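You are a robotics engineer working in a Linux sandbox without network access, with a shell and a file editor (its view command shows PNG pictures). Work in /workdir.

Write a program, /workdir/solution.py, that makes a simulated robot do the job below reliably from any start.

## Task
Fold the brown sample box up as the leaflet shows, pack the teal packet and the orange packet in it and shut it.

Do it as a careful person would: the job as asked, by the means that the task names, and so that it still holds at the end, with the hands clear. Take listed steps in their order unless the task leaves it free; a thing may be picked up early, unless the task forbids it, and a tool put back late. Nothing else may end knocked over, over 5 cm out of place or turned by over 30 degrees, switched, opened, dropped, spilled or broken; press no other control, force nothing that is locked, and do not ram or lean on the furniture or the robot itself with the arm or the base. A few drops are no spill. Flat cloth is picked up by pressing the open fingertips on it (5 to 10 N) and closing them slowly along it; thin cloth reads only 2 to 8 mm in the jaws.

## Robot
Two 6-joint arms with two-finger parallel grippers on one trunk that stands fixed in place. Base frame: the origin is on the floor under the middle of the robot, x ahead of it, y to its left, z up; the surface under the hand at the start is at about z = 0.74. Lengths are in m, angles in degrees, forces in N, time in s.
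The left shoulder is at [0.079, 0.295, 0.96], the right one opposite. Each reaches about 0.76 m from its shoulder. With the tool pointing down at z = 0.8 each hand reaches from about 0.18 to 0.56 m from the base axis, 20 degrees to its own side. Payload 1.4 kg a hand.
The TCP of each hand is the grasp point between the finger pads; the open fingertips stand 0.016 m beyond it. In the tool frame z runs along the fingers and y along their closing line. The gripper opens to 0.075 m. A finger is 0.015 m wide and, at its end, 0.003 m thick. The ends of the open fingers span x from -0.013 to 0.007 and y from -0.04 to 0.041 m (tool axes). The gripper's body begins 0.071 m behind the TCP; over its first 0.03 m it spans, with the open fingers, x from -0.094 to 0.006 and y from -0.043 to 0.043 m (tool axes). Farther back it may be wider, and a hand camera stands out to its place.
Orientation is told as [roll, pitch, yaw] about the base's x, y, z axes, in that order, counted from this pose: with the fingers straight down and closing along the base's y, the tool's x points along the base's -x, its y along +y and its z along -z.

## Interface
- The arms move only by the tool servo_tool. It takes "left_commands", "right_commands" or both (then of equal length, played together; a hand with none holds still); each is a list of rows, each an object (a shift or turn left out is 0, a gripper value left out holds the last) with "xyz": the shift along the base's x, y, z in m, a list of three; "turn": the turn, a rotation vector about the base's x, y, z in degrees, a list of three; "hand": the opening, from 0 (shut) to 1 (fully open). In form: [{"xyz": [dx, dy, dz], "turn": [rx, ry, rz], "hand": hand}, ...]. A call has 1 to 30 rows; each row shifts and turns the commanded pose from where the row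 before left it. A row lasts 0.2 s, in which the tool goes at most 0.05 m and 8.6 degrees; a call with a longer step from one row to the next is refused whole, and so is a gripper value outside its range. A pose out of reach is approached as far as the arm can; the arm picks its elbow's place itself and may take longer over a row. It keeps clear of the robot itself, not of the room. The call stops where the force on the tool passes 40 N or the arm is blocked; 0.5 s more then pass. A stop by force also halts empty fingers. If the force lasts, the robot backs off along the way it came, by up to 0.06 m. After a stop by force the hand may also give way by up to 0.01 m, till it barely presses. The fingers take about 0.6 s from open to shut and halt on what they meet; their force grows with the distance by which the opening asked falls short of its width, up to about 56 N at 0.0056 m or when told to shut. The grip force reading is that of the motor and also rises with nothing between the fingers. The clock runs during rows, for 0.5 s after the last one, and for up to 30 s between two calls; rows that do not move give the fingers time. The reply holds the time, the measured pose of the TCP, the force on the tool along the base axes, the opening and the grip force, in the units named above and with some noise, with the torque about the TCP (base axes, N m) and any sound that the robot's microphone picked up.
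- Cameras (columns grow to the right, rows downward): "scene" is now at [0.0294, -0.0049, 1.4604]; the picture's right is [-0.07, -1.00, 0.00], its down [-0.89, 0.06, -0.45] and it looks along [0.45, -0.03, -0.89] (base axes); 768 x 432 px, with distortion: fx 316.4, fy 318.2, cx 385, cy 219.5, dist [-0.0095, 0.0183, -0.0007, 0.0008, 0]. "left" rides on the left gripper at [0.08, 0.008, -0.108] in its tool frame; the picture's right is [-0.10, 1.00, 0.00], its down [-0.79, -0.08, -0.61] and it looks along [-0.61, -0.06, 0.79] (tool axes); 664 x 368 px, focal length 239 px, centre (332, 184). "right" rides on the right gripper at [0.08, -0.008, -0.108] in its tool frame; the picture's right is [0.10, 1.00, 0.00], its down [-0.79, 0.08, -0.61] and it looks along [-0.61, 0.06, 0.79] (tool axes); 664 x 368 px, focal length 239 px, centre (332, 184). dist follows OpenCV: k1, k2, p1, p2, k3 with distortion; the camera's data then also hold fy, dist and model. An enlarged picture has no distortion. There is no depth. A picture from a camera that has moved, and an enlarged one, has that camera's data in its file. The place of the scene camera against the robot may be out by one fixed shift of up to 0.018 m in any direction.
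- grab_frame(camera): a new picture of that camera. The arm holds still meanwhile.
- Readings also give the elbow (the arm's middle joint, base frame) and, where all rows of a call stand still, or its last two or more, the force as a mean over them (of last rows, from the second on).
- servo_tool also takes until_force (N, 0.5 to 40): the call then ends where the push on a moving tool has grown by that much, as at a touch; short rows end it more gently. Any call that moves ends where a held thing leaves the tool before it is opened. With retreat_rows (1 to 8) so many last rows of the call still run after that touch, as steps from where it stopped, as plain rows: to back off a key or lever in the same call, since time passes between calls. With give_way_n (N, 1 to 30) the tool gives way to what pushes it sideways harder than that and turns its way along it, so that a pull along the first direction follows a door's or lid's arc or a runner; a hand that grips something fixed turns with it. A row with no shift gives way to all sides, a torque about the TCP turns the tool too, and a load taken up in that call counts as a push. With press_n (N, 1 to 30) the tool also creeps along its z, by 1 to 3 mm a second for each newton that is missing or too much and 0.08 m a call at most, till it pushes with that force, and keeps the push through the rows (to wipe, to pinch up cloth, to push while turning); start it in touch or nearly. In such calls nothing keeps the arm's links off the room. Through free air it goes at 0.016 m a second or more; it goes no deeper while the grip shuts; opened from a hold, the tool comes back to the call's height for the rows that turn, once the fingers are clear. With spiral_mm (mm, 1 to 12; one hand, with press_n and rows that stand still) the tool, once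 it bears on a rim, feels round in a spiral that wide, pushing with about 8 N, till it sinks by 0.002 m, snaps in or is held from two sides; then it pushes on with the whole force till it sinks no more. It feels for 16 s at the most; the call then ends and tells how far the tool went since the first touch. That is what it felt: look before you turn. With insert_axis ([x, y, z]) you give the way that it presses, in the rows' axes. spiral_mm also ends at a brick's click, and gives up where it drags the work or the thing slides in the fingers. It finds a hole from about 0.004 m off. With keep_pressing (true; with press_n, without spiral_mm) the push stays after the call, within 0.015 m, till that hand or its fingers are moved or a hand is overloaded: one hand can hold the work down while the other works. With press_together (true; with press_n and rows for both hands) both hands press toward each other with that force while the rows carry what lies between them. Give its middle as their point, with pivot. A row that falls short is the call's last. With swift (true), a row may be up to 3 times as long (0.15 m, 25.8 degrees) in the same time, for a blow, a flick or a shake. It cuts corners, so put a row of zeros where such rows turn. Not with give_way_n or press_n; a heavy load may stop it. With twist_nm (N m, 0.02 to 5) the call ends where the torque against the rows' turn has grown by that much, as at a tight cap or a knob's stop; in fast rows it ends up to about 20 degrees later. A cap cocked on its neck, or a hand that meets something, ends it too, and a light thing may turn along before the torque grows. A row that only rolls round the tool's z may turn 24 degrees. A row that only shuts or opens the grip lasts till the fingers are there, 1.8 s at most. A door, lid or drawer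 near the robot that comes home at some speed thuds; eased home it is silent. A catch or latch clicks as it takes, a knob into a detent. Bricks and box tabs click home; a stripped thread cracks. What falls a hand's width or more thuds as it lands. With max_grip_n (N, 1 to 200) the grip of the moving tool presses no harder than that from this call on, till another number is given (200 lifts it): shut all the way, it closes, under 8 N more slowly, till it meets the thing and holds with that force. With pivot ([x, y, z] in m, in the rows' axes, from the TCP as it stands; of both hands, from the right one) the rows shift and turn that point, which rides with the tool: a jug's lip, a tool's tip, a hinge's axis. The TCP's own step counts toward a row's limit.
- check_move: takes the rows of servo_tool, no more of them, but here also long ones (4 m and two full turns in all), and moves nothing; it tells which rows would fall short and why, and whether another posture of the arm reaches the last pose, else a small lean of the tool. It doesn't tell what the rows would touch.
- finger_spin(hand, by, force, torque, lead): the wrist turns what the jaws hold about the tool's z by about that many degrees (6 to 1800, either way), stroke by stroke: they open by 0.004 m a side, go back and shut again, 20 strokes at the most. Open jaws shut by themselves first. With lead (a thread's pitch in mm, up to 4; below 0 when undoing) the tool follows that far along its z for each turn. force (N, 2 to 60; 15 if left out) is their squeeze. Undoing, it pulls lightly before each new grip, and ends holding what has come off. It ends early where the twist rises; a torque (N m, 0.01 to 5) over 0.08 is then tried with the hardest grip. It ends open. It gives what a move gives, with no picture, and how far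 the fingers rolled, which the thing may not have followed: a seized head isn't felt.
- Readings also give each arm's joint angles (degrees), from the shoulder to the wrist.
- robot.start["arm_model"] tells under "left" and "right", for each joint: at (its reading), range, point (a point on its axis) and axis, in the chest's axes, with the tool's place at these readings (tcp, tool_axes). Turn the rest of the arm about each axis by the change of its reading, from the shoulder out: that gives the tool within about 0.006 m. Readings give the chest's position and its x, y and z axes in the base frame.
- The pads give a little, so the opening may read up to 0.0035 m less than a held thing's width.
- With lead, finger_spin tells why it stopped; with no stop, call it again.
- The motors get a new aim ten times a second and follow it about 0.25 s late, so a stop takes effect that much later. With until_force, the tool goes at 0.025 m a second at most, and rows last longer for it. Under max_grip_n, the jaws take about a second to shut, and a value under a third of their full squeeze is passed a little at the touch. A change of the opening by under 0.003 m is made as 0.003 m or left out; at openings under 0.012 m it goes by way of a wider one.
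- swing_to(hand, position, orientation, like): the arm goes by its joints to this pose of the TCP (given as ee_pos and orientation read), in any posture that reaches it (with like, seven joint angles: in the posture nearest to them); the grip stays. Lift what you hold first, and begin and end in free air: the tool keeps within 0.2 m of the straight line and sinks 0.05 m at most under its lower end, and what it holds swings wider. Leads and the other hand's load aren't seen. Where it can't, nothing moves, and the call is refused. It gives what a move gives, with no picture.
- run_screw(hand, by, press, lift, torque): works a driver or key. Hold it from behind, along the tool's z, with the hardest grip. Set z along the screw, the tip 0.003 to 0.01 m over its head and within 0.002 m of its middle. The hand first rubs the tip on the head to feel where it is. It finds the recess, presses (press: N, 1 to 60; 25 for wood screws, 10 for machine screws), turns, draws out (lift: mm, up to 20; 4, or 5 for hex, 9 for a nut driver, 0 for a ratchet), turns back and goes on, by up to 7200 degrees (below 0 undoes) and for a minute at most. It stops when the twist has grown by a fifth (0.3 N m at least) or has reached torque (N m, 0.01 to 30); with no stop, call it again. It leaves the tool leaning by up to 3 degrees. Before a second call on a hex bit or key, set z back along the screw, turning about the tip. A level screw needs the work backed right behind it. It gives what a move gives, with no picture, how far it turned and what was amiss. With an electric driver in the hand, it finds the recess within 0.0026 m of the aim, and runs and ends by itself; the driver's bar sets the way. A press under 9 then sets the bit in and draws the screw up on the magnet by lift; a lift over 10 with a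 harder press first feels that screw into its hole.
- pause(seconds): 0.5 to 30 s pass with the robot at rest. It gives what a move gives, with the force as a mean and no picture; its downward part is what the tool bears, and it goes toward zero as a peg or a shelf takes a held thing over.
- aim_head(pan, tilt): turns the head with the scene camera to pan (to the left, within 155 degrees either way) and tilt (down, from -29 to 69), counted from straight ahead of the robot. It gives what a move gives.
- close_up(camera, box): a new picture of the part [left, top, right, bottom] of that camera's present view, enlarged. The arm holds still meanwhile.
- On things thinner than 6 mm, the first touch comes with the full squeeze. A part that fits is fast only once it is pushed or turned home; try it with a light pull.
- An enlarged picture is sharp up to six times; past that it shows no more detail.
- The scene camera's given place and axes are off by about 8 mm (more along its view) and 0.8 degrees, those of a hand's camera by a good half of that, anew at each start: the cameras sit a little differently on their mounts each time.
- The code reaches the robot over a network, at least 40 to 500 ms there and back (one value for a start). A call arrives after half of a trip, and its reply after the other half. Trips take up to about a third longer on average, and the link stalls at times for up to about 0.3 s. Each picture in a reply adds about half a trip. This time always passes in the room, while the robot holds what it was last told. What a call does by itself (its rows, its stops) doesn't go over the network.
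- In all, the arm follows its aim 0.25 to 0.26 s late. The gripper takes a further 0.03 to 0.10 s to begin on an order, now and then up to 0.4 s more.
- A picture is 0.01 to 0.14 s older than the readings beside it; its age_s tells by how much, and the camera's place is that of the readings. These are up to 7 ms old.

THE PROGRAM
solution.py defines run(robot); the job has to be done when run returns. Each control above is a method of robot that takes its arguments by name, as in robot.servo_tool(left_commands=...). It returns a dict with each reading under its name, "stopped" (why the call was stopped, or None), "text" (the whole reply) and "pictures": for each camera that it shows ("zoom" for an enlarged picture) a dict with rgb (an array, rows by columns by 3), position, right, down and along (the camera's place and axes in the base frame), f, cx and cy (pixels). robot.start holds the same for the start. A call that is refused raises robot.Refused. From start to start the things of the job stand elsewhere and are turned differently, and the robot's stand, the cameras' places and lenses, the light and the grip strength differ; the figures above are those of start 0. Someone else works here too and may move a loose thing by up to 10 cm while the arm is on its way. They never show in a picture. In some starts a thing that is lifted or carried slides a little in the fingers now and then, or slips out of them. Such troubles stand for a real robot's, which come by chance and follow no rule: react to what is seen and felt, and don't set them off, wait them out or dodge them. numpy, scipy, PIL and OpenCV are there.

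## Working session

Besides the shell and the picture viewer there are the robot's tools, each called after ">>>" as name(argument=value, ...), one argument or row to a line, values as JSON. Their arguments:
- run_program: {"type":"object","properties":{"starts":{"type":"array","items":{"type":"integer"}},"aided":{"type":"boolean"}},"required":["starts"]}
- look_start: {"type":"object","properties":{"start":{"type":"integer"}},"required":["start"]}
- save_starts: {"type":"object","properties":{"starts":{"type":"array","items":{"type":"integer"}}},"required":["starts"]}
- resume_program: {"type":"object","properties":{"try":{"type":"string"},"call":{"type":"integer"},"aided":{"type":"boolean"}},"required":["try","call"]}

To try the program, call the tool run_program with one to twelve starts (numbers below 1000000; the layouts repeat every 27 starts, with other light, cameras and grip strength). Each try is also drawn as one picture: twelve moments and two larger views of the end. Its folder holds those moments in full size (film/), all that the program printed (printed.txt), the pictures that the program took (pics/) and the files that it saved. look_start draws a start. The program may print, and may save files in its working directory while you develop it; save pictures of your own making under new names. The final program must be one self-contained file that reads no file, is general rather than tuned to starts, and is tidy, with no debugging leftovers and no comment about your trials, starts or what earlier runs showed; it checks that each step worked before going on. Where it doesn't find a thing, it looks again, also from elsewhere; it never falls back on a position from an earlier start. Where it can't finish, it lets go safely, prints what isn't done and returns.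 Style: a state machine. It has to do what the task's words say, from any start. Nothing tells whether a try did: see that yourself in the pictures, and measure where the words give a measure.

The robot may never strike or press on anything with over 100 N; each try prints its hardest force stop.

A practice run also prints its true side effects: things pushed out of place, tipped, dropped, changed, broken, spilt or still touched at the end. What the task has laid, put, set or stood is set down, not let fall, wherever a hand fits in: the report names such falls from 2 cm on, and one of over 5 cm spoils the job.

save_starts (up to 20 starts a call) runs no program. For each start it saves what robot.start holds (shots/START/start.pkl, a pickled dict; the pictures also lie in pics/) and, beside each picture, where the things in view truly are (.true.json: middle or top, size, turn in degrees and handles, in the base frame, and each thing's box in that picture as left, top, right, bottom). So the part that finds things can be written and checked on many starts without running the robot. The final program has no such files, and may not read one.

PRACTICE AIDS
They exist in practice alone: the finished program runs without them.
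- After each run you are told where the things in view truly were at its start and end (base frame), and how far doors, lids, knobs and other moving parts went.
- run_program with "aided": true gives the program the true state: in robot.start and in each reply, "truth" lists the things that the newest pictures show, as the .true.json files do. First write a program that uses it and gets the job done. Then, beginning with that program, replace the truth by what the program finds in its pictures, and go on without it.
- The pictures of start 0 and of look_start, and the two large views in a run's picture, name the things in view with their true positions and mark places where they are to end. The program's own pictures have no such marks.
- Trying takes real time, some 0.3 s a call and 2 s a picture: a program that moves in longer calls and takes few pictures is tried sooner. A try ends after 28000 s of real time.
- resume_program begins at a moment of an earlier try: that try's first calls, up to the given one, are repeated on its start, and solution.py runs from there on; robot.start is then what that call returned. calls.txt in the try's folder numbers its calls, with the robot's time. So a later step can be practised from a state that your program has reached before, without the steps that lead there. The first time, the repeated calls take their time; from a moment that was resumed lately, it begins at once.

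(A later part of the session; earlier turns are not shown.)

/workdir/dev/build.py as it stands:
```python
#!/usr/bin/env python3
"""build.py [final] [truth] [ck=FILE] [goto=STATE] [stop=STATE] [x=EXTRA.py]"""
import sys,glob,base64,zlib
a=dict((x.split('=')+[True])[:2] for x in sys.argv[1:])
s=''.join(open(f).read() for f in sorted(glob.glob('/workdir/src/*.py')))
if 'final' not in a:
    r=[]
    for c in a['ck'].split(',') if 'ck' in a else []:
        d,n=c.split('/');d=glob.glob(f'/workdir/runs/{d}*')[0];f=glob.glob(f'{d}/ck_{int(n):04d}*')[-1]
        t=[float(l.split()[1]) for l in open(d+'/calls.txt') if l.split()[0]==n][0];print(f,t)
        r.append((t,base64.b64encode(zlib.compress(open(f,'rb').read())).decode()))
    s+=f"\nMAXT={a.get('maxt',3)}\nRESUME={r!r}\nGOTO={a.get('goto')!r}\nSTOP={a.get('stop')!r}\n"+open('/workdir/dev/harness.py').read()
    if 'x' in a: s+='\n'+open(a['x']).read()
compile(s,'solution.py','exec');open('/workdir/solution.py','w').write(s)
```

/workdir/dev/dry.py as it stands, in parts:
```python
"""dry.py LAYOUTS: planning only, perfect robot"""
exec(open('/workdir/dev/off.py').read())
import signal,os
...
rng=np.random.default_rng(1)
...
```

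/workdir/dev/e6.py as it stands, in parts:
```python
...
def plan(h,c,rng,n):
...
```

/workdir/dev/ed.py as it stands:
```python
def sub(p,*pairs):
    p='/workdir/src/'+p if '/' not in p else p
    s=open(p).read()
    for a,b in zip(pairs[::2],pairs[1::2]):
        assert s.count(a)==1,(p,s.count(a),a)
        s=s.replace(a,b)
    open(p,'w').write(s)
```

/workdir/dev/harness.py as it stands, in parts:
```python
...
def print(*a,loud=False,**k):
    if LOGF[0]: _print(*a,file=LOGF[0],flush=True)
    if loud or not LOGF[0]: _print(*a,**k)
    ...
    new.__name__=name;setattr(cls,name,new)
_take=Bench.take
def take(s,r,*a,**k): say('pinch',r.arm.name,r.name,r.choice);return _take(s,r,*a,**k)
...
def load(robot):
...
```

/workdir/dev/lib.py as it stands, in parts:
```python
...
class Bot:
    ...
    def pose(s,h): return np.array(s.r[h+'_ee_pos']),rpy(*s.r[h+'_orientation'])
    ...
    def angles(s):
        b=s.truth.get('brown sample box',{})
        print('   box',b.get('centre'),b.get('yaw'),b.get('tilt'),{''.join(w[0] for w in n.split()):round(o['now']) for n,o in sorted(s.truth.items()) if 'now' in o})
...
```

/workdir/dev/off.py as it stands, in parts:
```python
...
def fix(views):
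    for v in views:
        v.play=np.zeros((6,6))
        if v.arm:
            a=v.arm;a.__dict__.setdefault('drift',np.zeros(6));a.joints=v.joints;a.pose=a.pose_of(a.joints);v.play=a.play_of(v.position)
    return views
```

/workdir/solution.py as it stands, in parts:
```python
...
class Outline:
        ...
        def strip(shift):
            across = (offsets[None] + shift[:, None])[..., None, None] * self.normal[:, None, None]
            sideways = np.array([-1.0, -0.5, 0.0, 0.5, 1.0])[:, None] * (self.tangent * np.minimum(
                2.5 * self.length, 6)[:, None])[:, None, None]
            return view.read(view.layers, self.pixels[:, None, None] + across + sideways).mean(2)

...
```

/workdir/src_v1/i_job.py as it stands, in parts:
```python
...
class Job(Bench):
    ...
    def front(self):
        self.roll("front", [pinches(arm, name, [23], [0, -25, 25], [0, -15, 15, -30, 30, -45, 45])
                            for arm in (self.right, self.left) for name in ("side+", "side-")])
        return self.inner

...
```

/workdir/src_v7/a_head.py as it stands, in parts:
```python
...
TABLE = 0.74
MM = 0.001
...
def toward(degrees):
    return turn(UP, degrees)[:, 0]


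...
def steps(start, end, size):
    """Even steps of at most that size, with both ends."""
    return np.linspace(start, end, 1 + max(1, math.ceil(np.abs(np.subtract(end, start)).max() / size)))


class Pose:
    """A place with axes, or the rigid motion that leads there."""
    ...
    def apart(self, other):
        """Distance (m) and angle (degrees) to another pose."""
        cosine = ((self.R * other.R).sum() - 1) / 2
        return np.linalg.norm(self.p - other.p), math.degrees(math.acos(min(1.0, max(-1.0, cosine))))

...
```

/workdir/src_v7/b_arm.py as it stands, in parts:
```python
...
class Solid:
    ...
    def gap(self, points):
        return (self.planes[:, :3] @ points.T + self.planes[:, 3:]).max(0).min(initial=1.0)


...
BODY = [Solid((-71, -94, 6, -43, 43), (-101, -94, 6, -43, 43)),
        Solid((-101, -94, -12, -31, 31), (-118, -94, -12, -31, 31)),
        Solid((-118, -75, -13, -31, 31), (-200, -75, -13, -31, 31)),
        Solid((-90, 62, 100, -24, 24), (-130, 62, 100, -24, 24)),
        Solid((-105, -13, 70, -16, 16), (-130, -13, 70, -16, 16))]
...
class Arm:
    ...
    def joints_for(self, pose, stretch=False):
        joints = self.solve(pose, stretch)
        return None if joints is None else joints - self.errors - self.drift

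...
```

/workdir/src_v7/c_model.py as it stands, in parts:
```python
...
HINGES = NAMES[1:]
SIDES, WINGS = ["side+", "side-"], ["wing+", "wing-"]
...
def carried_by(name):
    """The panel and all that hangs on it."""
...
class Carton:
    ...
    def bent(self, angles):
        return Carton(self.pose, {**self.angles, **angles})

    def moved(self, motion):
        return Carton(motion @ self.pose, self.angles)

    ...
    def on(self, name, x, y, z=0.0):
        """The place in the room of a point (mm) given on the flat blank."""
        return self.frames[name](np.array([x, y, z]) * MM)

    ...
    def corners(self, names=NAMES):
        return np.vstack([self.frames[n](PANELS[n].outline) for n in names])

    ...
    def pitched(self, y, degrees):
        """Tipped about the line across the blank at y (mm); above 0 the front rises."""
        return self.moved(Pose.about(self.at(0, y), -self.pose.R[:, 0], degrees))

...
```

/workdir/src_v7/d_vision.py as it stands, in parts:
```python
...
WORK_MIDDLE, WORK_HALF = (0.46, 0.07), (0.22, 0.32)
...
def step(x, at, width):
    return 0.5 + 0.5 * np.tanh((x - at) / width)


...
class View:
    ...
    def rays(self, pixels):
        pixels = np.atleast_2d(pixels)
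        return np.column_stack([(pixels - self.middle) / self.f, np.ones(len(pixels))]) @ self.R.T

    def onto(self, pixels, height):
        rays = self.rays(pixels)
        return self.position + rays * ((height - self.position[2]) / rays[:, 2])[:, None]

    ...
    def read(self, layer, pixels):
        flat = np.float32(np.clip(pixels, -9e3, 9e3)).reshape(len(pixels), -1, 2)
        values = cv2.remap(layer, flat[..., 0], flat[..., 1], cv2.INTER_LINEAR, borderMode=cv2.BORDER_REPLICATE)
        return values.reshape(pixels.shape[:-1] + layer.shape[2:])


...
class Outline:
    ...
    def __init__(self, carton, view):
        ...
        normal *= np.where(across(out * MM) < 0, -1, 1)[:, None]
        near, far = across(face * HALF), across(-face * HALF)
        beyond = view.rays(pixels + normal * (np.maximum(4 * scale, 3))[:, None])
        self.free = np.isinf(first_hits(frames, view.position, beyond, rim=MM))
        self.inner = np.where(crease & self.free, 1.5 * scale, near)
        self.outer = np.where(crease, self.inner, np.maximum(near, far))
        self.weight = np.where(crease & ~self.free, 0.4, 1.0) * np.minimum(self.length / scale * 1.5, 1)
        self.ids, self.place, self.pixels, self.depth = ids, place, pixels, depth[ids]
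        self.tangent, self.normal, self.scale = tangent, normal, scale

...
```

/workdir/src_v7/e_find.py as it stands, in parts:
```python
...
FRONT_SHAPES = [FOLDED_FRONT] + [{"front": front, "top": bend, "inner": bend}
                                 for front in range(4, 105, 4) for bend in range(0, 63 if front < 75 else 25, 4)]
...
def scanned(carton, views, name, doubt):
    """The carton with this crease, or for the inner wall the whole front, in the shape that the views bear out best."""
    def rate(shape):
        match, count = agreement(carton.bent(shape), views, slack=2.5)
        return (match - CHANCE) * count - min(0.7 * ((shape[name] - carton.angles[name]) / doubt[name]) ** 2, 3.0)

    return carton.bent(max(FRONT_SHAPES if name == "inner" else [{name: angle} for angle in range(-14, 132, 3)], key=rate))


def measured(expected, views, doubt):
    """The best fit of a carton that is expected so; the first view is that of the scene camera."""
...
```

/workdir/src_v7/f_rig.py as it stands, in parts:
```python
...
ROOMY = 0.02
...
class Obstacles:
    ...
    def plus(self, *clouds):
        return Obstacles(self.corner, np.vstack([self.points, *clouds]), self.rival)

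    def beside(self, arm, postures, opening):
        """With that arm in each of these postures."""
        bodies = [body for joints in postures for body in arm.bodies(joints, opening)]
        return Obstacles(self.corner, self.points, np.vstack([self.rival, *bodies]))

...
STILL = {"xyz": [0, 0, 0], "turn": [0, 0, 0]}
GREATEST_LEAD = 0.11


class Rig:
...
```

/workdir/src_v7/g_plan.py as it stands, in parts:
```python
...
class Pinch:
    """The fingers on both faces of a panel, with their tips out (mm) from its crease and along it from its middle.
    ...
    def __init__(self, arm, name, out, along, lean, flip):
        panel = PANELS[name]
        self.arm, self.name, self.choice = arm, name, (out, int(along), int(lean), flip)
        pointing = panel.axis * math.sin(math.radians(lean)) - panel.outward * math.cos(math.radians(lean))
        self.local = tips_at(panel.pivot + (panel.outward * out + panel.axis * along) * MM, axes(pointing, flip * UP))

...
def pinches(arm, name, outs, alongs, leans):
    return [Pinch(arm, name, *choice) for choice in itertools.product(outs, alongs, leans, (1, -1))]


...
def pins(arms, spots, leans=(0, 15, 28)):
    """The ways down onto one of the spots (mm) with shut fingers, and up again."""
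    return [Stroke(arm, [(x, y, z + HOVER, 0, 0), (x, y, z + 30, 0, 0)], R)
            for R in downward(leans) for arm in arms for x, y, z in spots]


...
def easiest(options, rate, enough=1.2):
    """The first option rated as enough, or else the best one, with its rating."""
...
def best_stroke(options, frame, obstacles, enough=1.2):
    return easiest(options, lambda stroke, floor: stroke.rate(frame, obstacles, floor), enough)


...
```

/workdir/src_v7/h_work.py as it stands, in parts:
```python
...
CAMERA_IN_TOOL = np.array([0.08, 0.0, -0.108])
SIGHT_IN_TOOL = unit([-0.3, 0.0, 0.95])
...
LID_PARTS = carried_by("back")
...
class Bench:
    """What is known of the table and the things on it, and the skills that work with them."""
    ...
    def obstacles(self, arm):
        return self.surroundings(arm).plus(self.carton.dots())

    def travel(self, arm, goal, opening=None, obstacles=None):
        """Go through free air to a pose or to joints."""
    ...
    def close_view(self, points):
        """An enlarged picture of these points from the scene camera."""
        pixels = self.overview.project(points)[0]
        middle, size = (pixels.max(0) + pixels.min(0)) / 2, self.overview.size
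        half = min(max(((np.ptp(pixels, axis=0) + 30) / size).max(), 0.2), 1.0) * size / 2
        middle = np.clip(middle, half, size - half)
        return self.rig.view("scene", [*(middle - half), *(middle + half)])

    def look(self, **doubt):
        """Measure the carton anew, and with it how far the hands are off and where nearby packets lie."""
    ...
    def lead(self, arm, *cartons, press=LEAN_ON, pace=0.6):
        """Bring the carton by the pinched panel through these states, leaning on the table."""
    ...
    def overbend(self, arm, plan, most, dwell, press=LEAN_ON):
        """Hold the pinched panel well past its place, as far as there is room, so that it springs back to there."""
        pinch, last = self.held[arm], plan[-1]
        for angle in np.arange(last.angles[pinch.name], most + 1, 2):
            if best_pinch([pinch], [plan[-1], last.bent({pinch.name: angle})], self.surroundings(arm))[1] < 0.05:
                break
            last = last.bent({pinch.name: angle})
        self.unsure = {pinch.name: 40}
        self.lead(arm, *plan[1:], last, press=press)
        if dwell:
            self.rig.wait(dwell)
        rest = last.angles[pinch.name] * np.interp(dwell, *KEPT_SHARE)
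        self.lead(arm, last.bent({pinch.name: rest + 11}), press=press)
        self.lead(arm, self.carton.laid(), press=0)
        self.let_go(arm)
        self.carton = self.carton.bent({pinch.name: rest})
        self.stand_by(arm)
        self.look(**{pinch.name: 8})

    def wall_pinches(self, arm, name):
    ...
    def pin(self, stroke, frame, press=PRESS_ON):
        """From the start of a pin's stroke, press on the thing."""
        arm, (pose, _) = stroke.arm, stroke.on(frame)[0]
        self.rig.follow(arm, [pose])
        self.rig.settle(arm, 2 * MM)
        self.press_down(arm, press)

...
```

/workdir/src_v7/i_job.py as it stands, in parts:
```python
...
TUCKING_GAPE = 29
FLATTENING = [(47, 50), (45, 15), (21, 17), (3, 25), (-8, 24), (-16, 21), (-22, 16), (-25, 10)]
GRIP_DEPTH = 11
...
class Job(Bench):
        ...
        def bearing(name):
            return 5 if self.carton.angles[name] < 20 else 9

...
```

```bash
cd /workdir; for s in 109 110 112 115 127 132 134; do echo "== $s"; grep -B4 -A7 "TROUBLE.*turn_ear" runs/097_start$s/log.txt | grep -v "^turn_ear" | cut -c1-200; done
```

```text
== 109
      hist 15.9 err [-1.8  0.2  2.6] lag [ 3.9  1.3 -4.3] way [ 1.  1. -1.]
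      hist 21.5 err [ 2.   1.4 -1.7] lag [ 0.  -1.6  0. ] way [ 1. -1. -1.]
      hist 12.2 err [ 1.4  0.4 -1.6] lag [-2.4 -2.   1.6] way [-1. -1.  1.]
      hist 3.0 err [ 0.1  0.2 -0.9] lag [-2.2 -1.9  2.4] way [-1. -1.  1.]
TROUBLE [250] turn_ear: the right fingers did not close on the back ear+ ['prepare', 'grasp', 'take', 'take']
     l err [1.9 0.8 0. ] [ 0.1 -0.6 -0. ] w 0.0751 F [0.5, -1.1, 1.6]
     r err [3.2 1.8 0.6] [ 0.4 -0.6  0. ] w 0.0 F [1.9, -0.3, -1.8]
=== 250 t=578 real=628 recover (418,-67) yaw -128.9 s+=78 fe+=-15 be+=-15 s-=86 fe-=-7 be-=88
 [265] look m=0.42/714 moved 0,0 err 3.3 0.7 0.6 fe+=0/-15 be+=-16/-15 fe-=-0/-7 l[,0,-1,,0] r[1,0,1]
=== 265 t=603 real=650 turn_ear (418,-67) yaw -128.9 s+=78 fe+=-15 be+=-15 s-=86 fe-=-7 be-=88
 [265] pinch right front ear- (48, -3, -60, -1)
== 110
      hist 4.3 err [ 0.1 -0.6  0. ] lag [-0.4  0.5 -0.2] way [ 1. -1. -1.]
      hist 4.0 err [ 0.  -0.5 -0. ] lag [-1.7  1.2 -0.1] way [-1.   1.  -0.8]
      hist 3.5 err [-0.   0.5 -0.2] lag [-1.5  0.7  0.2] way [-0.8  1.  -0.6]
      hist 4.9 err [-0.   0.2  0.8] lag [-1.4  0.3  0.3] way [-0.6 -1.   1. ]
TROUBLE [312] turn_ear: the right fingers did not close on the front ear+ ['prepare', 'grasp', 'take', 'take']
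     l err [-4.7 -3.3 -5.8] [-1.1  1.4 -0.1] w 0.075 F [0.3, 0.1, -0.9]
     r err [ 0.8 -0.  -0.2] [ 0.1 -0.3 -0.1] w 0.0 F [0.7, 0.2, -2.0]
=== 312 t=703 real=801 recover (422,-215) yaw -134.2 s+=81 fe+=-19 be+=93 s-=86 fe-=94 be-=-5
 [327] look m=0.40/716 moved 0,0 err -4.7 6.3 0.6 fe+=-19/-19 be-=-0/-5 l[-1,-1,,0] r[,0,-1,,0]
=== 327 t=730 real=825 turn_ear (422,-215) yaw -134.2 s+=81 fe+=-19 be+=93 s-=86 fe-=94 be-=-5
 [327] carry to [ 0.42  -0.204] -165
== 112
      hist 5.8 err [-0.4  0.  -0.9] lag [2.5 0.9 2.6] way [1.  0.6 1. ]
      hist 5.4 err [-0.3 -0.2 -0.6] lag [2.3 1.1 2.3] way [1.  0.5 1. ]
      hist 5.9 err [-0.2 -0.4 -0.5] lag [2.3 1.5 2.2] way [1. 1. 1.]
      hist 4.9 err [-0.2 -0.2 -0.6] lag [2.3 1.7 2.3] way [1. 1. 1.]
TROUBLE [271] turn_ear: the right fingers did not close on the front ear- ['prepare', 'grasp', 'take', 'take']
     l err [-1.3  1.1  2. ] [ 0.7 -0.2  0.7] w 0.0749 F [-1.3, 0.1, 0.4]
     r err [5.6 4.9 3.1] [ 1.1 -1.2  0. ] w 0.0 F [-0.5, 3.3, 7.3]
=== 271 t=601 real=645 recover (391,-124) yaw -130.5 s+=85 be+=92 s-=76 fe-=-18 be-=-21
 [286] look m=0.49/685 moved 0,0 err -4.7 -9.1 -1.7 fe-=-19/-16 be-=-0/-21 l[1,1,0] r[2,1,1]
=== 286 t=626 real=669 turn_ear (388,-130) yaw -128.2 s+=85 be+=92 s-=76 fe-=-16 be-=-21
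 [286] pinch right front ear- (48, -3, -75, -1)
 [291] look m=0.45/258 moved 0,0 err -5.0 -9.4 -2.1 be-=-0/-21 r[-2,-2,-3]
 [303] held 15 (468,0) yaw -16.8 tilt 4 s+=85 be+=92 s-=99 fe-=39 be-=-20 f=-5 t=7 i=2
 [311] look m=0.16/515 moved 172,98 err 41.7 24.0 -176.3 fe-=96/20 be-=0/-20 r[2,2,2]
TROUBLE [311] turn_ear: the carton does not look as it should ['overbend', 'look']
     l err [0.4 1.4 3.6] [ 0.7 -0.5  0.2] w 0.0749 F [0.4, 0.6, -1.4]
     r err [1.  0.3 0.6] [-0.1 -0.4  0.2] w 0.0749 F [-10.2, 6.1, 2.1]
=== 311 t=695 real=757 recover (477,-57) yaw -51.5 s+=85 be+=92 s-=91 fe-=20 be-=-20
 [322] look m=0.52/723 moved 0,0 err -1.8 -12.2 -2.0 fe-=19/20 be-=-0/-20 l[-1,,2,,1] r[-1,,1,,0]
=== 322 t=718 real=779 turn_ear (477,-57) yaw -51.5 s+=85 be+=92 s-=91 fe-=20 be-=-20
 [322] pinch left back ear- (48, 3, 105, -1)
== 115
      hist 12.6 err [-1.4  0.   1.9] lag [ 3.5  0.8 -3.6] way [ 1.   0.8 -1. ]
      hist 12.3 err [-1.4  0.1  1.9] lag [ 3.5  0.5 -3.6] way [ 1.   0.6 -1. ]
      hist 12.3 err [-0.6 -1.7  2.6] lag [ 2.6 -0.  -4.3] way [ 1. -1. -1.]
      hist 11.3 err [-0.9 -0.9  1.7] lag [ 3.   2.  -3.4] way [ 1.  1. -1.]
TROUBLE [198] turn_ear: the right fingers did not close on the back ear+ ['prepare', 'grasp', 'take', 'take']
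     l err [ 0.9 -1.7 -6.4] [-1.1  0.9  0.3] w 0.075 F [-0.4, -1.2, -0.3]
     r err [ -6.6  -1.2 -12. ] [-0.   1.   0.4] w 0.0 F [1.1, -0.7, 3.1]
=== 198 t=464 real=499 recover (454,-151) yaw -119.7 s+=81 fe+=-23 be+=-18 s-=83
 [213] look m=0.47/748 moved 0,0 err 7.2 -7.5 -1.1 fe+=0/-23 be+=-23/-23 l[-1,,1,,0] r[2,0,1]
=== 213 t=488 real=524 turn_ear (451,-157) yaw -122.8 s+=80 fe+=-23 be+=-23 s-=83
 [213] pinch right front ear- (48, -3, -60, -1)
--
 [266] look m=0.50/508 moved 2,2 err 7.3 -7.7 -1.1 fe+=0/-22 be+=87/87 r[1,0,0]
=== 266 t=618 real=697 turn_ear (456,-158) yaw -123.5 s+=91 fe+=-22 be+=87 s-=85 fe-=94
 [266] pinch right front ear+ (45, 3, 75, -1)
 [272] look m=0.51/246 moved 0,0 err 7.3 -7.6 -1.2 fe+=1/-22 r[,1,,2,-1]
TROUBLE [280] turn_ear: the right fingers did not close on the front ear+ ['prepare', 'grasp', 'take', 'take']
     l err [ 0.4  2.3 -2.3] [-0.3 -0.1 -0.1] w 0.075 F [0.2, -0.6, -0.5]
     r err [ 2.2  1.  -0.3] [-0.2 -0.2 -0. ] w 0.0 F [-1.3, -0.1, 1.9]
=== 280 t=641 real=716 recover (449,-117) yaw -98.5 s+=73 fe+=-13 be+=87 s-=85 fe-=94
 [296] look m=0.51/778 moved 0,0 err 7.8 -8.0 -1.0 fe+=-13/-13 l[1,1,1] r[1,0,1]
=== 296 t=667 real=741 turn_ear (449,-117) yaw -98.5 s+=73 fe+=-13 be+=87 s-=85 fe-=94
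 [296] carry to [ 0.46  -0.167] -165
== 127
      hist 12.0 err [-1.3 -0.4  1.9] lag [ 3.3  2.1 -3.6] way [ 1.  1. -1.]
      hist 11.8 err [-1.3 -0.4  1.9] lag [ 3.3  2.1 -3.6] way [ 1.  1. -1.]
      hist 12.1 err [-1.3 -0.4  2. ] lag [ 3.3  2.2 -3.7] way [ 1.  1. -1.]
      hist 11.7 err [-1.3 -0.4  2. ] lag [ 3.3  2.2 -3.7] way [ 1.  1. -1.]
TROUBLE [211] turn_ear: the right fingers did not close on the back ear+ ['prepare', 'grasp', 'take', 'take']
     l err [-0.2  1.8  2.2] [ 0.3 -0.1  0.2] w 0.075 F [3.7, 2.5, 1.5]
     r err [ -9.7   8.9 -12.1] [0.4 1.7 0.4] w 0.0 F [5.0, 0.3, 1.5]
=== 211 t=459 real=511 recover (376,-93) yaw -108.0 s+=73 fe+=-14 be+=-16 s-=84
 [226] look m=0.51/700 moved 0,0 err 3.6 9.2 1.1 fe+=0/-14 be+=-16/-16 l[-2,-2,,0] r[3,0,2]
=== 226 t=481 real=533 square_side (375,-102) yaw -111.8 s+=73 fe+=-14 be+=-16 s-=84
 [226] carry to [ 0.38 -0.1 ] -90
--
      hist 16.9 err [-2.4 -1.1  2.5] lag [ 4.4  2.9 -4.2] way [ 1.  1. -1.]
      hist 16.7 err [-2.4 -1.1  2.5] lag [ 4.4  2.8 -4.2] way [ 1.  1. -1.]
      hist 16.7 err [-2.4 -1.1  2.5] lag [ 4.4  2.8 -4.2] way [ 1.  1. -1.]
   !! 392 servo_tool ['stopped in row 1 (right hand): the force on the tool passed its limit ']
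TROUBLE [393] turn_ear: a move was cut short (stopped in row 1 (right hand): the force on the tool passed its limit at 43 N (the readings are from after the stop); the comman ['prepare', 'grasp', 'tak
     l err [ 0.8  2.4 -0.3] [-0.1  0.3 -0.1] w 0.075 F [1.9, 0.9, 1.8]
     r err [0. 0. 0.] [0. 0. 0.] w 0.0 F [-0.7, -0.5, 3.4]
=== 393 t=839 real=988 recover (387,-96) yaw -136.9 tilt 1 s+=83 fe+=-15 be+=91 s-=85 fe-=93 be-=88
 [408] look m=0.48/785 moved 0,0 err 4.3 9.2 1.3 fe+=4/-17 l[-2,-1,-2] r[,4,-1,,1]
=== 408 t=864 real=1008 turn_ear (387,-96) yaw -136.9 s+=82 fe+=-17 be+=91 s-=85 fe-=93 be-=88
 [408] carry to [ 0.38 -0.1 ] -150
== 132
      hist 16.3 err [-1.9 -0.8  2.1] lag [ 4.   2.1 -3.8] way [ 1.  1. -1.]
      hist 17.3 err [-1.4  0.2  3.9] lag [ 3.4  1.5 -5.6] way [ 1.  1. -1.]
      hist 19.7 err [ 2.5  0.8 -1.7] lag [-0.5 -1.1  0. ] way [ 1. -1. -1.]
      hist 9.8 err [ 1.4  0.3 -2. ] lag [-2.1 -1.4  1.8] way [-1. -1.  1.]
TROUBLE [319] turn_ear: the right fingers did not close on the front ear+ ['prepare', 'grasp', 'take', 'take']
     l err [-1.5 -1.5 -0.1] [ 0.1 -0.1 -0.2] w 0.0751 F [0.8, 0.4, 0.3]
     r err [0.7 2.1 1.7] [ 0.4 -0.3 -0. ] w 0.0 F [-0.2, -1.0, -2.4]
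=== 319 t=652 real=751 recover (402,-5) yaw -108.6 s+=72 fe+=-12 be+=88 s-=84 fe-=93 be-=89
 [335] look m=0.52/788 moved 0,0 err 1.9 6.0 0.8 fe+=-12/-12 l[0,0,1] r[,1,-1,,1]
=== 335 t=678 real=775 turn_ear (402,-5) yaw -108.6 s+=72 fe+=-12 be+=88 s-=84 fe-=93 be-=89
 [335] carry to [ 0.42  -0.003] -150
== 134
      hist 7.8 err [-0.6 -0.1 -0.8] lag [2.7 0.2 2.5] way [1. 1. 1.]
      hist 7.6 err [-0.6 -0.1 -0.6] lag [2.7 0.2 2.3] way [1.  0.8 1. ]
      hist 7.4 err [-0.6 -0.1 -0.6] lag [2.7 0.4 2.3] way [1. 1. 1.]
      hist 8.3 err [-0.5 -0.3 -0.7] lag [2.6 0.7 2.4] way [1. 1. 1.]
TROUBLE [249] turn_ear: the right fingers did not close on the front ear- ['prepare', 'grasp', 'take', 'take']
     l err [-1.4 -2.2 -4. ] [-0.9  1.  -0.2] w 0.0749 F [0.0, 0.4, -0.7]
     r err [5.4 6.8 5.8] [ 1.4 -1.5 -0.2] w 0.0 F [0.0, -0.3, 5.6]
=== 249 t=523 real=589 recover (423,-128) yaw -121.8 s+=85 be+=89 s-=75 fe-=-17 be-=-17
 [264] look m=0.43/695 moved 0,0 err 1.8 8.0 1.5 fe-=-15/-16 be-=-0/-17 l[,1,,3,-1] r[,1,-2,,1]
=== 264 t=545 real=608 turn_ear (421,-132) yaw -119.9 s+=85 be+=89 s-=75 fe-=-16 be-=-17
 [264] pinch right front ear+ (48, 3, 90, -1)
```

```bash
cd /workdir && python3 - <<'E'
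import sys;sys.path.insert(0,'dev')
from ed import sub
sub('e_find.py','for angle in range(-14, 132, 3)]','for angle in range(-29, 132, 3)]')
sub('h_work.py','''        self.unsure = {pinch.name: 40}
        self.lead(arm, *plan[1:], last, press=press)''','''        self.unsure = dict.fromkeys(carried_by(pinch.name), 40)
        self.lead(arm, *plan[1:], last, press=press)''',
'''        self.look(**{pinch.name: 8})
''','''        self.look(**dict.fromkeys(carried_by(pinch.name), 8))
''')
E
cat > /tmp/c5.py <<'E'
exec(open('/workdir/dev/off.py').read())
for d in sys.argv[1:]:
  for f in sorted(glob.glob(d+'/obs_*.pkl'))[:24]:
    views,e,(doubt,),info,t,fresh=pickle.load(open(f,'rb'))
    n=[n for n in SIDES if doubt.get(n,0)==8]
    if not n: continue
    fix(views);names=carried_by(n[0])
    fit=measured(e,views,{**{s:1.2 for s in SIDES if e.angles[s]>20},**dict.fromkeys(names,8)})
    g=lambda c:[round(c.angles[n]) for n in names]
    print(f[-24:],n,'exp',g(e),'true',g(t),'fit',g(fit.carton),round(fit.match,2),'BAD' if np.abs(np.subtract(g(t),g(fit.carton))).max()>5 else '',flush=True)
E
(python3 /tmp/c5.py runs/097_start1{08,09,10,11,12,13} > /tmp/o2.txt & python3 /tmp/c5.py runs/097_start1{14,15,27,31,32,34} > /tmp/o3.txt; wait); cat /tmp/o2.txt /tmp/o3.txt; ls runs/097_start108 | grep -v "^ck_\|^obs_"
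```

```text
97_start108/obs_0080.pkl ['side+'] exp [50, 0, 0] true [49, 0, 0] fit [49, 0, 0] 0.43 
97_start108/obs_0115.pkl ['side-'] exp [50, 0, 0] true [49, 0, 0] fit [48, -1, 0] 0.46 
97_start108/obs_0142.pkl ['side-'] exp [91, 0, 0] true [90, -20, -21] fit [90, -21, -19] 0.43 
97_start108/obs_0182.pkl ['side+'] exp [86, 0, 0] true [86, -1, -3] fit [86, -1, -3] 0.4 
97_start109/obs_0090.pkl ['side+'] exp [50, 0, 0] true [50, 0, 0] fit [50, 0, 0] 0.44 
97_start109/obs_0144.pkl ['side-'] exp [50, 0, 0] true [49, 0, 1] fit [48, 0, 1] 0.45 
97_start109/obs_0170.pkl ['side+'] exp [91, 0, 0] true [90, -20, -20] fit [90, -20, -20] 0.47 
97_start109/obs_0192.pkl ['side-'] exp [86, 0, 0] true [86, -7, -7] fit [88, -5, -9] 0.49 
97_start110/obs_0079.pkl ['side+'] exp [50, 0, 0] true [51, 0, 0] fit [51, 0, -1] 0.38 
97_start110/obs_0116.pkl ['side-'] exp [50, 0, 0] true [51, 1, 0] fit [50, 1, 1] 0.37 
97_start110/obs_0140.pkl ['side+'] exp [91, 0, 0] true [90, -19, -19] fit [90, -18, -19] 0.45 
97_start110/obs_0165.pkl ['side-'] exp [86, 0, 0] true [86, -1, -5] fit [85, 0, -6] 0.38 
97_start111/obs_0081.pkl ['side+'] exp [50, 0, 0] true [50, 0, 1] fit [50, 0, 1] 0.44 
97_start111/obs_0117.pkl ['side-'] exp [50, 0, 0] true [49, 0, 1] fit [48, 1, 1] 0.46 
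97_start111/obs_0144.pkl ['side+'] exp [91, 0, 0] true [90, -17, -17] fit [90, -16, -16] 0.5 
97_start111/obs_0185.pkl ['side-'] exp [86, 0, 0] true [86, -1, -1] fit [85, -1, -1] 0.45 
97_start112/obs_0077.pkl ['side-'] exp [50, 0, 0] true [50, 0, 0] fit [49, 0, 1] 0.45 
97_start112/obs_0118.pkl ['side-'] exp [91, 0, 0] true [90, -21, -22] fit [90, -21, -20] 0.49 
97_start112/obs_0177.pkl ['side+'] exp [50, 0, 0] true [51, 1, 1] fit [51, 1, 0] 0.46 
97_start112/obs_0197.pkl ['side+'] exp [86, 0, 0] true [85, -1, -1] fit [85, -1, -1] 0.49 
97_start113/obs_0082.pkl ['side+'] exp [50, 0, 0] true [50, 1, 0] fit [50, 1, 0] 0.54 
97_start113/obs_0115.pkl ['side-'] exp [50, 0, 0] true [49, 0, 1] fit [48, 1, 1] 0.54 
97_start113/obs_0143.pkl ['side+'] exp [90, 0, 0] true [89, -14, -14] fit [89, -13, -13] 0.59 
97_start113/obs_0165.pkl ['side-'] exp [86, 0, 0] true [85, -1, -1] fit [85, -1, -2] 0.52 
97_start114/obs_0089.pkl ['side+'] exp [50, 0, 0] true [50, 0, 0] fit [50, 0, 0] 0.44 
97_start114/obs_0139.pkl ['side-'] exp [50, 0, 0] true [49, 0, 0] fit [49, 0, 1] 0.41 
97_start114/obs_0167.pkl ['side+'] exp [91, 0, 0] true [90, -17, -18] fit [90, -17, -17] 0.48 
97_start114/obs_0194.pkl ['side-'] exp [86, 0, 0] true [85, -1, -1] fit [84, -1, -1] 0.44 
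97_start115/obs_0079.pkl ['side+'] exp [50, 0, 0] true [51, 0, 0] fit [51, 0, 0] 0.47 
97_start115/obs_0119.pkl ['side-'] exp [50, 0, 0] true [49, 1, 0] fit [49, 1, 0] 0.41 
97_start115/obs_0145.pkl ['side+'] exp [91, 0, 0] true [91, -23, -23] fit [91, -23, -23] 0.5 
97_start115/obs_0165.pkl ['side-'] exp [86, 0, 0] true [86, -1, -1] fit [86, -1, -1] 0.46 
97_start127/obs_0092.pkl ['side+'] exp [50, 0, 0] true [50, 0, 0] fit [49, 0, 0] 0.47 
97_start127/obs_0130.pkl ['side-'] exp [50, 0, 0] true [48, 0, 1] fit [46, 1, 2] 0.44 
97_start127/obs_0154.pkl ['side+'] exp [91, 0, 0] true [90, -18, -19] fit [90, -18, -17] 0.49 
97_start127/obs_0195.pkl ['side-'] exp [86, 0, 0] true [85, -1, -1] fit [85, -1, -2] 0.43 
97_start127/obs_0267.pkl ['side+'] exp [87, 0, -16] true [90, -18, -19] fit [90, -17, -18] 0.55 
97_start131/obs_0098.pkl ['side-'] exp [50, 0, 0] true [48, 0, 0] fit [48, 0, 1] 0.44 
97_start131/obs_0142.pkl ['side-'] exp [91, 0, 0] true [90, -18, -19] fit [90, -17, -18] 0.46 
97_start131/obs_0196.pkl ['side+'] exp [50, 0, 0] true [50, 0, 1] fit [49, 1, 0] 0.44 
97_start131/obs_0223.pkl ['side+'] exp [86, 0, 0] true [85, -1, -1] fit [85, -1, -2] 0.47 
97_start132/obs_0093.pkl ['side+'] exp [50, 0, 0] true [50, 0, 0] fit [50, 0, 0] 0.45 
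97_start132/obs_0133.pkl ['side-'] exp [50, 0, 0] true [48, 0, 1] fit [48, -1, 0] 0.51 
97_start132/obs_0160.pkl ['side+'] exp [91, 0, 0] true [90, -17, -17] fit [90, -16, -15] 0.52 
97_start132/obs_0201.pkl ['side-'] exp [85, 0, 0] true [84, -1, -1] fit [84, -2, -1] 0.5 
97_start134/obs_0078.pkl ['side-'] exp [50, 0, 0] true [50, 0, 0] fit [50, -1, -1] 0.41 
97_start134/obs_0102.pkl ['side-'] exp [91, 0, 0] true [90, -20, -20] fit [90, -19, -19] 0.45 
97_start134/obs_0164.pkl ['side+'] exp [50, 0, 0] true [51, 1, 1] fit [51, 2, 0] 0.43 
97_start134/obs_0187.pkl ['side+'] exp [86, 0, 0] true [85, -1, -1] fit [85, -1, -2] 0.44 
cal.pkl
calls.txt
film
film.png
log.txt
pics
printed.txt
solution.py
```

```bash
cd /workdir && python3 dev/build.py final && python3 - <<'E'
import ast,re,collections
s=open('/workdir/solution.py').read();t=ast.parse(s)
words=collections.Counter(re.findall(r'[A-Za-z_]\w*',s))
for n in ast.walk(t):
    if isinstance(n,(ast.FunctionDef,ast.ClassDef)) and words[n.name]<2 and not n.name.startswith('__'): print('unused def',n.name)
for n in t.body:
    if isinstance(n,ast.Assign):
        for x in ast.walk(n.targets[0]):
            if isinstance(x,ast.Name) and words[x.id]<2: print('unused const',x.id)
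    if isinstance(n,(ast.Import,ast.ImportFrom)):
        for a in n.names:
            if words[a.asname or a.name]<2: print('unused import',a.name)
# unused locals / args
for f in ast.walk(t):
    if isinstance(f,ast.FunctionDef):
        st={x.id for x in ast.walk(f) if isinstance(x,ast.Name) and isinstance(x.ctx,ast.Store)}|{a.arg for a in f.args.args}
        ld={x.id for x in ast.walk(f) if isinstance(x,ast.Name) and isinstance(x.ctx,ast.Load)}
        u=st-ld-{'_','self'}
        if u: print('unused local',f.name,u)
attrs_st={x.attr for x in ast.walk(t) if isinstance(x,ast.Attribute) and isinstance(x.ctx,ast.Store)}
attrs_ld={x.attr for x in ast.walk(t) if isinstance(x,ast.Attribute) and isinstance(x.ctx,ast.Load)}
print('attrs never read',attrs_st-attrs_ld)
L=s.split('\n');print(len(L),collections.Counter(len(l)//5*5 for l in L if len(l)>115))
for i,l in enumerate(L):
    if len(l)>122: print(i+1,len(l),l.strip()[:60])
print([ (i,l) for i,l in enumerate(L) if '#' in l and not l.startswith('# ---')])
print([i for i in range(len(L)-3) if L[i]==L[i+1]==L[i+2]==''])
E
head -20 solution.py; grep -n "^# ---" -B3 solution.py | head -60
```

```text
attrs never read {'choice', 'scale'}
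2620 Counter({115: 34, 120: 27, 125: 6, 130: 1})
318 125 return [pose(piece) for piece in fingers + [solid.skin for s
782 124 creases = [(np.cross(axis, outline.place - pivot) * slope).s
838 123 return carton.bent(max(FRONT_SHAPES if name == "inner" else 
1012 124 needed = min(care * ROOMY, *(gap - 2 * MM + care * 0.15 * ma
1099 123 shorts = re.findall(r"(left|right) hand out of reach.*?row (
1431 123 return best_stroke([stroke for stroke in helps if stroke.arm
1781 126 rated = easiest(pins(arms, spots, (0, 15, 28, 42, 55)), lamb
1879 123 then, now = (measured(self.carton, [view], {}).carton for vi
1938 126 plans = [[carton.bent({name: first}), carton.bent({name: 50}
1947 126 shifts = [np.array([np.clip(x, 0.39, 0.42) - x, self.corner[
2015 124 return [upright] + [c.pitched(58 * end, -bearing(name) * end
2064 130 return [(*[y, z] + 40 * toward(90 + tilt)[:2], tilt, opening
2238 123 ways = [(pinches(arm, name, [19], end * np.array([0, 15, -15
2297 125 shift, count = easiest([far * toward(way) for far in steps(0
2373 124 self.travel(arm, pose, None, obstacles.plus(*(obstacles.poin
2420 124 y, z = now.bent({"back": back, "lid": lid}).on("lid", 0, 109
2580 128 doubt = {**{name: 2 for name in (LID_PARTS if self.locked el
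[]
[]
import itertools
import math
import re
from collections import Counter
from contextlib import suppress

import cv2
import numpy as np
from scipy.optimize import least_squares
from scipy.spatial import ConvexHull, cKDTree
from scipy.spatial.distance import cdist
from scipy.spatial.transform import Rotation

ACROSS, ALONG, UP = np.eye(3)
TABLE = 0.74
MM = 0.001


class Trouble(Exception):
    """A step did not go as planned."""
24-    """An arm has gone only as far as it reaches."""
25-
26-
27:# ---------------------------------------------------------------- geometry
--
110-                for t in steps(0, 1, 1 / max(distance / size, angle / 4, 1))[1:]]
111-
112-
113:# ---------------------------------------------------------------- the arms
--
357-        short = self.wanted - self.joints
358-        self.way = np.where(np.abs(short) > 0.07, np.sign(short), 0.8 * self.way)
359-
360:# ---------------------------------------------------------------- the carton
--
509-def through(cartons, size=20.0):
510-    return cartons[:1] + [c for a, b in zip(cartons, cartons[1:]) for c in between(a, b, size=size)[1:]]
511-
512:# ---------------------------------------------------------------- seeing
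--
785-                          -np.hstack([slope, np.cross(outline.place - view.position, slope)]) @ view.play])
786-
787-
788:# ---------------------------------------------------------------- finding things
--
959-    return best[1]
960-
961-
962:# ---------------------------------------------------------------- keeping clear
--
1036-    return min(found, key=len)
1037-
1038-
1039:# ---------------------------------------------------------------- driving the robot
--
1268-        self.carton = Carton(self.put(self.state))
1269-
1270-
1271:# ---------------------------------------------------------------- choosing grips
--
1447-    return (lead, helpers.get(lead)), score
1448-
1449-
1450:# ---------------------------------------------------------------- skills
--
1795-        self.look()
1796-
1797-
1798:# ---------------------------------------------------------------- the job
```

```bash
cd /workdir && python3 - <<'E'
L=open('solution.py').read().split('\n')
for i,l in enumerate(L):
    if len(l)>120: print(i+1,l)
E
```

```text
160     """How far the points keep from the fingers, with or without the space between them, and from the rest of the hand."""
318         return [pose(piece) for piece in fingers + [solid.skin for solid in BODY]] + list(np.hstack([balls[1:], balls[:-1]]))
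590         on_table = (np.abs(self.onto(grid, TABLE)[:, :2] - WORK_MIDDLE) < WORK_HALF).all(1) & (self.rays(grid)[:, 2] < 0)
782         creases = [(np.cross(axis, outline.place - pivot) * slope).sum(1) for pivot, axis in map(self.carton.hinge, HINGES)]
838     return carton.bent(max(FRONT_SHAPES if name == "inner" else [{name: angle} for angle in range(-29, 132, 3)], key=rate))
955             fit = least_squares(misfit, [*flat.mean(0)[:2], yaw, 0], x_scale=[MM, MM, 1, MM], loss="soft_l1", f_scale=MM)
1012         needed = min(care * ROOMY, *(gap - 2 * MM + care * 0.15 * max(0.0, pose.apart(end)[0] - 0.01) for end, gap in ends))
1099         shorts = re.findall(r"(left|right) hand out of reach.*?row (\d+).*?short by ([\d.]+) m and ([\d.]+) degrees", text)
1346     """The stroke with the fingers closing along the thing's y, by either hand, either way round and leaning sideways."""
1431     return best_stroke([stroke for stroke in helps if stroke.arm is not arm], frame, around.beside(arm, postures, opening))
1526             joints = arm.joints_for(Pose(target - R @ (SIGHT_IN_TOOL * self.rng.uniform(0.18, far) + CAMERA_IN_TOOL), R))
1781         rated = easiest(pins(arms, spots, (0, 15, 28, 42, 55)), lambda pin, floor: min(pin.rate(*end, floor) for end in ends))
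1868                 chosen.append(max(options, key=lambda q: min(np.linalg.norm((q - c)[3:] * [1, 1, 0.6]) for c in chosen)))
1879         then, now = (measured(self.carton, [view], {}).carton for view in (before, self.close_view(self.carton.corners())))
1938             plans = [[carton.bent({name: first}), carton.bent({name: 50}), carton.moved(Pose([0, 0.03, 0])).bent({name: 100})]
1947         shifts = [np.array([np.clip(x, 0.39, 0.42) - x, self.corner[1] + inside * MM - y, 0]) for inside in range(85, 45, -5)]
1994         """Hold a side over the base for so long that it stays upright; the first one leaves less room for the second."""
2015                 return [upright] + [c.pitched(58 * end, -bearing(name) * end) for c in (upright, upright.bent({name: 149}))]
2049         While it is straight, the back of the inner finger pushes it. Once it is bent, the outer finger raises the front.
2064         return [(*[y, z] + 40 * toward(90 + tilt)[:2], tilt, opening), *way, (-50, 27, 0, 46), (-47, 22, 0, 32), (-49, 14, 0, 26)]
2147         """Press on the inner crease of a front wall that stands by itself, with its tabs in the mouths of their slots."""
2238         ways = [(pinches(arm, name, [19], end * np.array([0, 15, -15]), end * np.array([45, 30, 60, 15, 0, 75])), plan_for)
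2297         shift, count = easiest([far * toward(way) for far in steps(0.04, 0.24, 0.041) for way in range(0, 360, 20)], rate, 3)
2373         self.travel(arm, pose, None, obstacles.plus(*(obstacles.points + 0.025 * toward(way) for way in range(0, 360, 90))))
2420             y, z = now.bent({"back": back, "lid": lid}).on("lid", 0, 109.6 + out, -3)[1:] / MM + off + 35 * toward(tilt)[:2]
2580         doubt = {**{name: 2 for name in (LID_PARTS if self.locked else HINGES) if self.carton.angles[name] > 20}, **self.unsure}
```

```bash
cd /workdir && python3 - <<'E'
import sys;sys.path.insert(0,'dev')
from ed import sub
s=open('src/a_head.py').read()
open('src/a_head.py','w').write('''"""Folds the brown sample box as its leaflet shows, packs the teal and the orange packet in it and shuts it.

The carton is a model of hinged panels that is fitted to the cameras' pictures before and after each step.
Job is the state machine: decide picks the first of the leaflet's steps that the measured carton still lacks,
and any trouble leads to recover, which frees the hands and looks afresh. Lengths are in metres, but places
on the blank are in millimetres; angles are in degrees.
"""
'''+s)
for f in ('c_model.py','d_vision.py'):
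    s=open('src/'+f).read();open('src/'+f,'w').write('\n'+s)
sub('b_arm.py',
'"""How far the points keep from the fingers, with or without the space between them, and from the rest of the hand."""',
'"""How far the points keep from the fingers (if filled, with the space between them) and from the hand\'s body."""',
'''        return [pose(piece) for piece in fingers + [solid.skin for solid in BODY]] + list(np.hstack([balls[1:], balls[:-1]]))''',
'''        hand = [pose(piece) for piece in fingers + [solid.skin for solid in BODY]]
        return hand + list(np.hstack([balls[1:], balls[:-1]]))''')
sub('d_vision.py',
'''        on_table = (np.abs(self.onto(grid, TABLE)[:, :2] - WORK_MIDDLE) < WORK_HALF).all(1) & (self.rays(grid)[:, 2] < 0)
''','''        on_table = (np.abs(self.onto(grid, TABLE)[:, :2] - WORK_MIDDLE) < WORK_HALF).all(1)
        on_table &= self.rays(grid)[:, 2] < 0
''',
'''        creases = [(np.cross(axis, outline.place - pivot) * slope).sum(1) for pivot, axis in map(self.carton.hinge, HINGES)]
''','''        creases = [(np.cross(axis, outline.place - pivot) * slope).sum(1)
                   for pivot, axis in map(self.carton.hinge, HINGES)]
''',
'self.tangent, self.normal, self.scale = tangent, normal, scale','self.tangent, self.normal = tangent, normal')
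sub('e_find.py',
'''    return carton.bent(max(FRONT_SHAPES if name == "inner" else [{name: angle} for angle in range(-29, 132, 3)], key=rate))
''','''    shapes = FRONT_SHAPES if name == "inner" else [{name: angle} for angle in range(-29, 132, 3)]
    return carton.bent(max(shapes, key=rate))
''',
'''[*flat.mean(0)[:2], yaw, 0], x_scale=[MM, MM, 1, MM], loss="soft_l1", f_scale=MM)''',
'''[*flat.mean(0)[:2], yaw, 0], x_scale=[MM, MM, 1, MM],
                                loss="soft_l1", f_scale=MM)''')
sub('f_rig.py',
'''        needed = min(care * ROOMY, *(gap - 2 * MM + care * 0.15 * max(0.0, pose.apart(end)[0] - 0.01) for end, gap in ends))
        return obstacles.gap(arm, joints, opening) > needed
''','''        near_ends = [gap - 2 * MM + care * 0.15 * max(0.0, pose.apart(end)[0] - 0.01) for end, gap in ends]
        return obstacles.gap(arm, joints, opening) > min(care * ROOMY, *near_ends)
''',
'''        shorts = re.findall(r"(left|right) hand out of reach.*?row (\\d+).*?short by ([\\d.]+) m and ([\\d.]+) degrees", text)
''','''        shorts = SHORT_ROW.findall(text)
''',
'''GREATEST_LEAD = 0.11
''','''GREATEST_LEAD = 0.11
SHORT_ROW = re.compile(r"(left|right) hand out of reach.*?row (\\d+).*?short by ([\\d.]+) m and ([\\d.]+) degrees")
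''')
sub('g_plan.py',
'"""The stroke with the fingers closing along the thing\'s y, by either hand, either way round and leaning sideways."""',
'"""The stroke with the fingers closing along the thing\'s y: by each hand, either way round, leaning sideways."""',
'''    return best_stroke([stroke for stroke in helps if stroke.arm is not arm], frame, around.beside(arm, postures, opening))
''','''    options = [stroke for stroke in helps if stroke.arm is not arm]
    return best_stroke(options, frame, around.beside(arm, postures, opening))
''',
'self.arm, self.name, self.choice = arm, name, (out, int(along), int(lean), flip)','self.arm, self.name = arm, name')
sub('h_work.py',
'''            joints = arm.joints_for(Pose(target - R @ (SIGHT_IN_TOOL * self.rng.uniform(0.18, far) + CAMERA_IN_TOOL), R))
''','''            ahead = SIGHT_IN_TOOL * self.rng.uniform(0.18, far) + CAMERA_IN_TOOL
            joints = arm.joints_for(Pose(target - R @ ahead, R))
''',
'''        rated = easiest(pins(arms, spots, (0, 15, 28, 42, 55)), lambda pin, floor: min(pin.rate(*end, floor) for end in ends))
''','''        rated = easiest(pins(arms, spots, (0, 15, 28, 42, 55)),
                        lambda pin, floor: min(pin.rate(*end, floor) for end in ends))
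''')
sub('i_job.py',
'''                chosen.append(max(options, key=lambda q: min(np.linalg.norm((q - c)[3:] * [1, 1, 0.6]) for c in chosen)))
''','''                wrists = [np.array(group)[:, 3:] * [1, 1, 0.6] for group in (options, chosen)]
                chosen.append(options[cdist(*wrists).min(1).argmax()])
''',
'''        then, now = (measured(self.carton, [view], {}).carton for view in (before, self.close_view(self.carton.corners())))
''','''        after = self.close_view(self.carton.corners())
        then, now = (measured(self.carton, [view], {}).carton for view in (before, after))
''',
'''            plans = [[carton.bent({name: first}), carton.bent({name: 50}), carton.moved(Pose([0, 0.03, 0])).bent({name: 100})]
                     for first in (12, 22)]
''','''            raised = carton.moved(Pose([0, 0.03, 0])).bent({name: 100})
            plans = [[carton.bent({name: first}), carton.bent({name: 50}), raised] for first in (12, 22)]
''',
'''        shifts = [np.array([np.clip(x, 0.39, 0.42) - x, self.corner[1] + inside * MM - y, 0]) for inside in range(85, 45, -5)]
''','''        shifts = [np.array([np.clip(x, 0.39, 0.42) - x, self.corner[1] + inside * MM - y, 0])
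                  for inside in range(85, 45, -5)]
''',
'"""Hold a side over the base for so long that it stays upright; the first one leaves less room for the second."""',
'"""Hold a side over the base for so long that it stays upright; the second one has less room for that."""',
'''                return [upright] + [c.pitched(58 * end, -bearing(name) * end) for c in (upright, upright.bent({name: 149}))]
''','''                turned = upright.bent({name: 149})
                return [upright] + [state.pitched(58 * end, -bearing(name) * end) for state in (upright, turned)]
''',
'''        While it is straight, the back of the inner finger pushes it. Once it is bent, the outer finger raises the front.
''','''        While it is straight, the back of the inner finger pushes it.
        Once it is bent, the outer finger raises the front wall.
''',
'''        return [(*[y, z] + 40 * toward(90 + tilt)[:2], tilt, opening), *way, (-50, 27, 0, 46), (-47, 22, 0, 32), (-49, 14, 0, 26)]
''','''        return [(*[y, z] + 40 * toward(90 + tilt)[:2], tilt, opening), *way, *FOLDING_DOWN]
''',
'''FLATTENING = ''','''FOLDING_DOWN = [(-50, 27, 0, 46), (-47, 22, 0, 32), (-49, 14, 0, 26)]
FLATTENING = ''',
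'"""Press on the inner crease of a front wall that stands by itself, with its tabs in the mouths of their slots."""',
'"""Press on the inner crease of a front wall that stands with its tabs in the mouths of their slots."""',
'''        ways = [(pinches(arm, name, [19], end * np.array([0, 15, -15]), end * np.array([45, 30, 60, 15, 0, 75])), plan_for)
''','''        alongs, leans = np.array([0, 15, -15]), np.array([45, 30, 60, 15, 0, 75])
        ways = [(pinches(arm, name, [19], end * alongs, end * leans), plan_for)
''',
'''        shift, count = easiest([far * toward(way) for far in steps(0.04, 0.24, 0.041) for way in range(0, 360, 20)], rate, 3)
''','''        shifts = [far * toward(way) for far in steps(0.04, 0.24, 0.041) for way in range(0, 360, 20)]
        shift, count = easiest(shifts, rate, 3)
''',
'''        self.travel(arm, pose, None, obstacles.plus(*(obstacles.points + 0.025 * toward(way) for way in range(0, 360, 90))))
''','''        padded = obstacles.plus(*(obstacles.points + 0.025 * toward(way) for way in range(0, 360, 90)))
        self.travel(arm, pose, None, padded)
''',
'''            y, z = now.bent({"back": back, "lid": lid}).on("lid", 0, 109.6 + out, -3)[1:] / MM + off + 35 * toward(tilt)[:2]
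            return 0, y, z, tilt, 70
''','''            touch = now.bent({"back": back, "lid": lid}).on("lid", 0, 109.6 + out, -3)[1:] / MM
            return 0, *(touch + off + 35 * toward(tilt)[:2]), tilt, 70
''',
'''        doubt = {**{name: 2 for name in (LID_PARTS if self.locked else HINGES) if self.carton.angles[name] > 20}, **self.unsure}
''','''        loose = [name for name in (LID_PARTS if self.locked else HINGES) if self.carton.angles[name] > 20]
        doubt = {**dict.fromkeys(loose, 2), **self.unsure}
''')
sub('dev/harness.py','_take=Bench.take','''_pi=Pinch.__init__
def pi(s,arm,name,out,along,lean,flip): _pi(s,arm,name,out,along,lean,flip);s.choice=(out,int(along),int(lean),flip)
Pinch.__init__=pi
_take=Bench.take''')
E
python3 dev/build.py final; awk 'length>120' solution.py; grep -n "scale" src/d_vision.py | head; STOP=shut timeout 300 python3 dev/dry.py 6
```

```text
166:        scale = view.f[0] * MM / depth[ids]
176:        beyond = view.rays(pixels + normal * (np.maximum(4 * scale, 3))[:, None])
178:        self.inner = np.where(crease & self.free, 1.5 * scale, near)
180:        self.weight = np.where(crease & ~self.free, 0.4, 1.0) * np.minimum(self.length / scale * 1.5, 1)
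6 [ 0.26 -0.18]  s1: s1:R s2:>(38,-6,-70)RRL sq:R+(33,0,-10,1)152 sq:>(42,-6,-75)RR-(28,0,30,-1)143 ear:L ear:>(42,-6,-60)RL ear:>(42,-6,-105)RR ear:>(42,-6,-120)RR fr:>(38,-6,165)RL lock: bk:>(38,-2,-135)RR w:R w:>(38,-2,-90)RL W: lay_flat:L fl:>(38,-2,-45)RL lid:>(38,-2,-30)RL pack: pack: | 72s carries 10
```

```bash
cd /workdir && cp -r src src_v8 && python3 dev/build.py final && cp solution.py solution_v8.py && grep -c "truth" solution.py
```

```text
0
```

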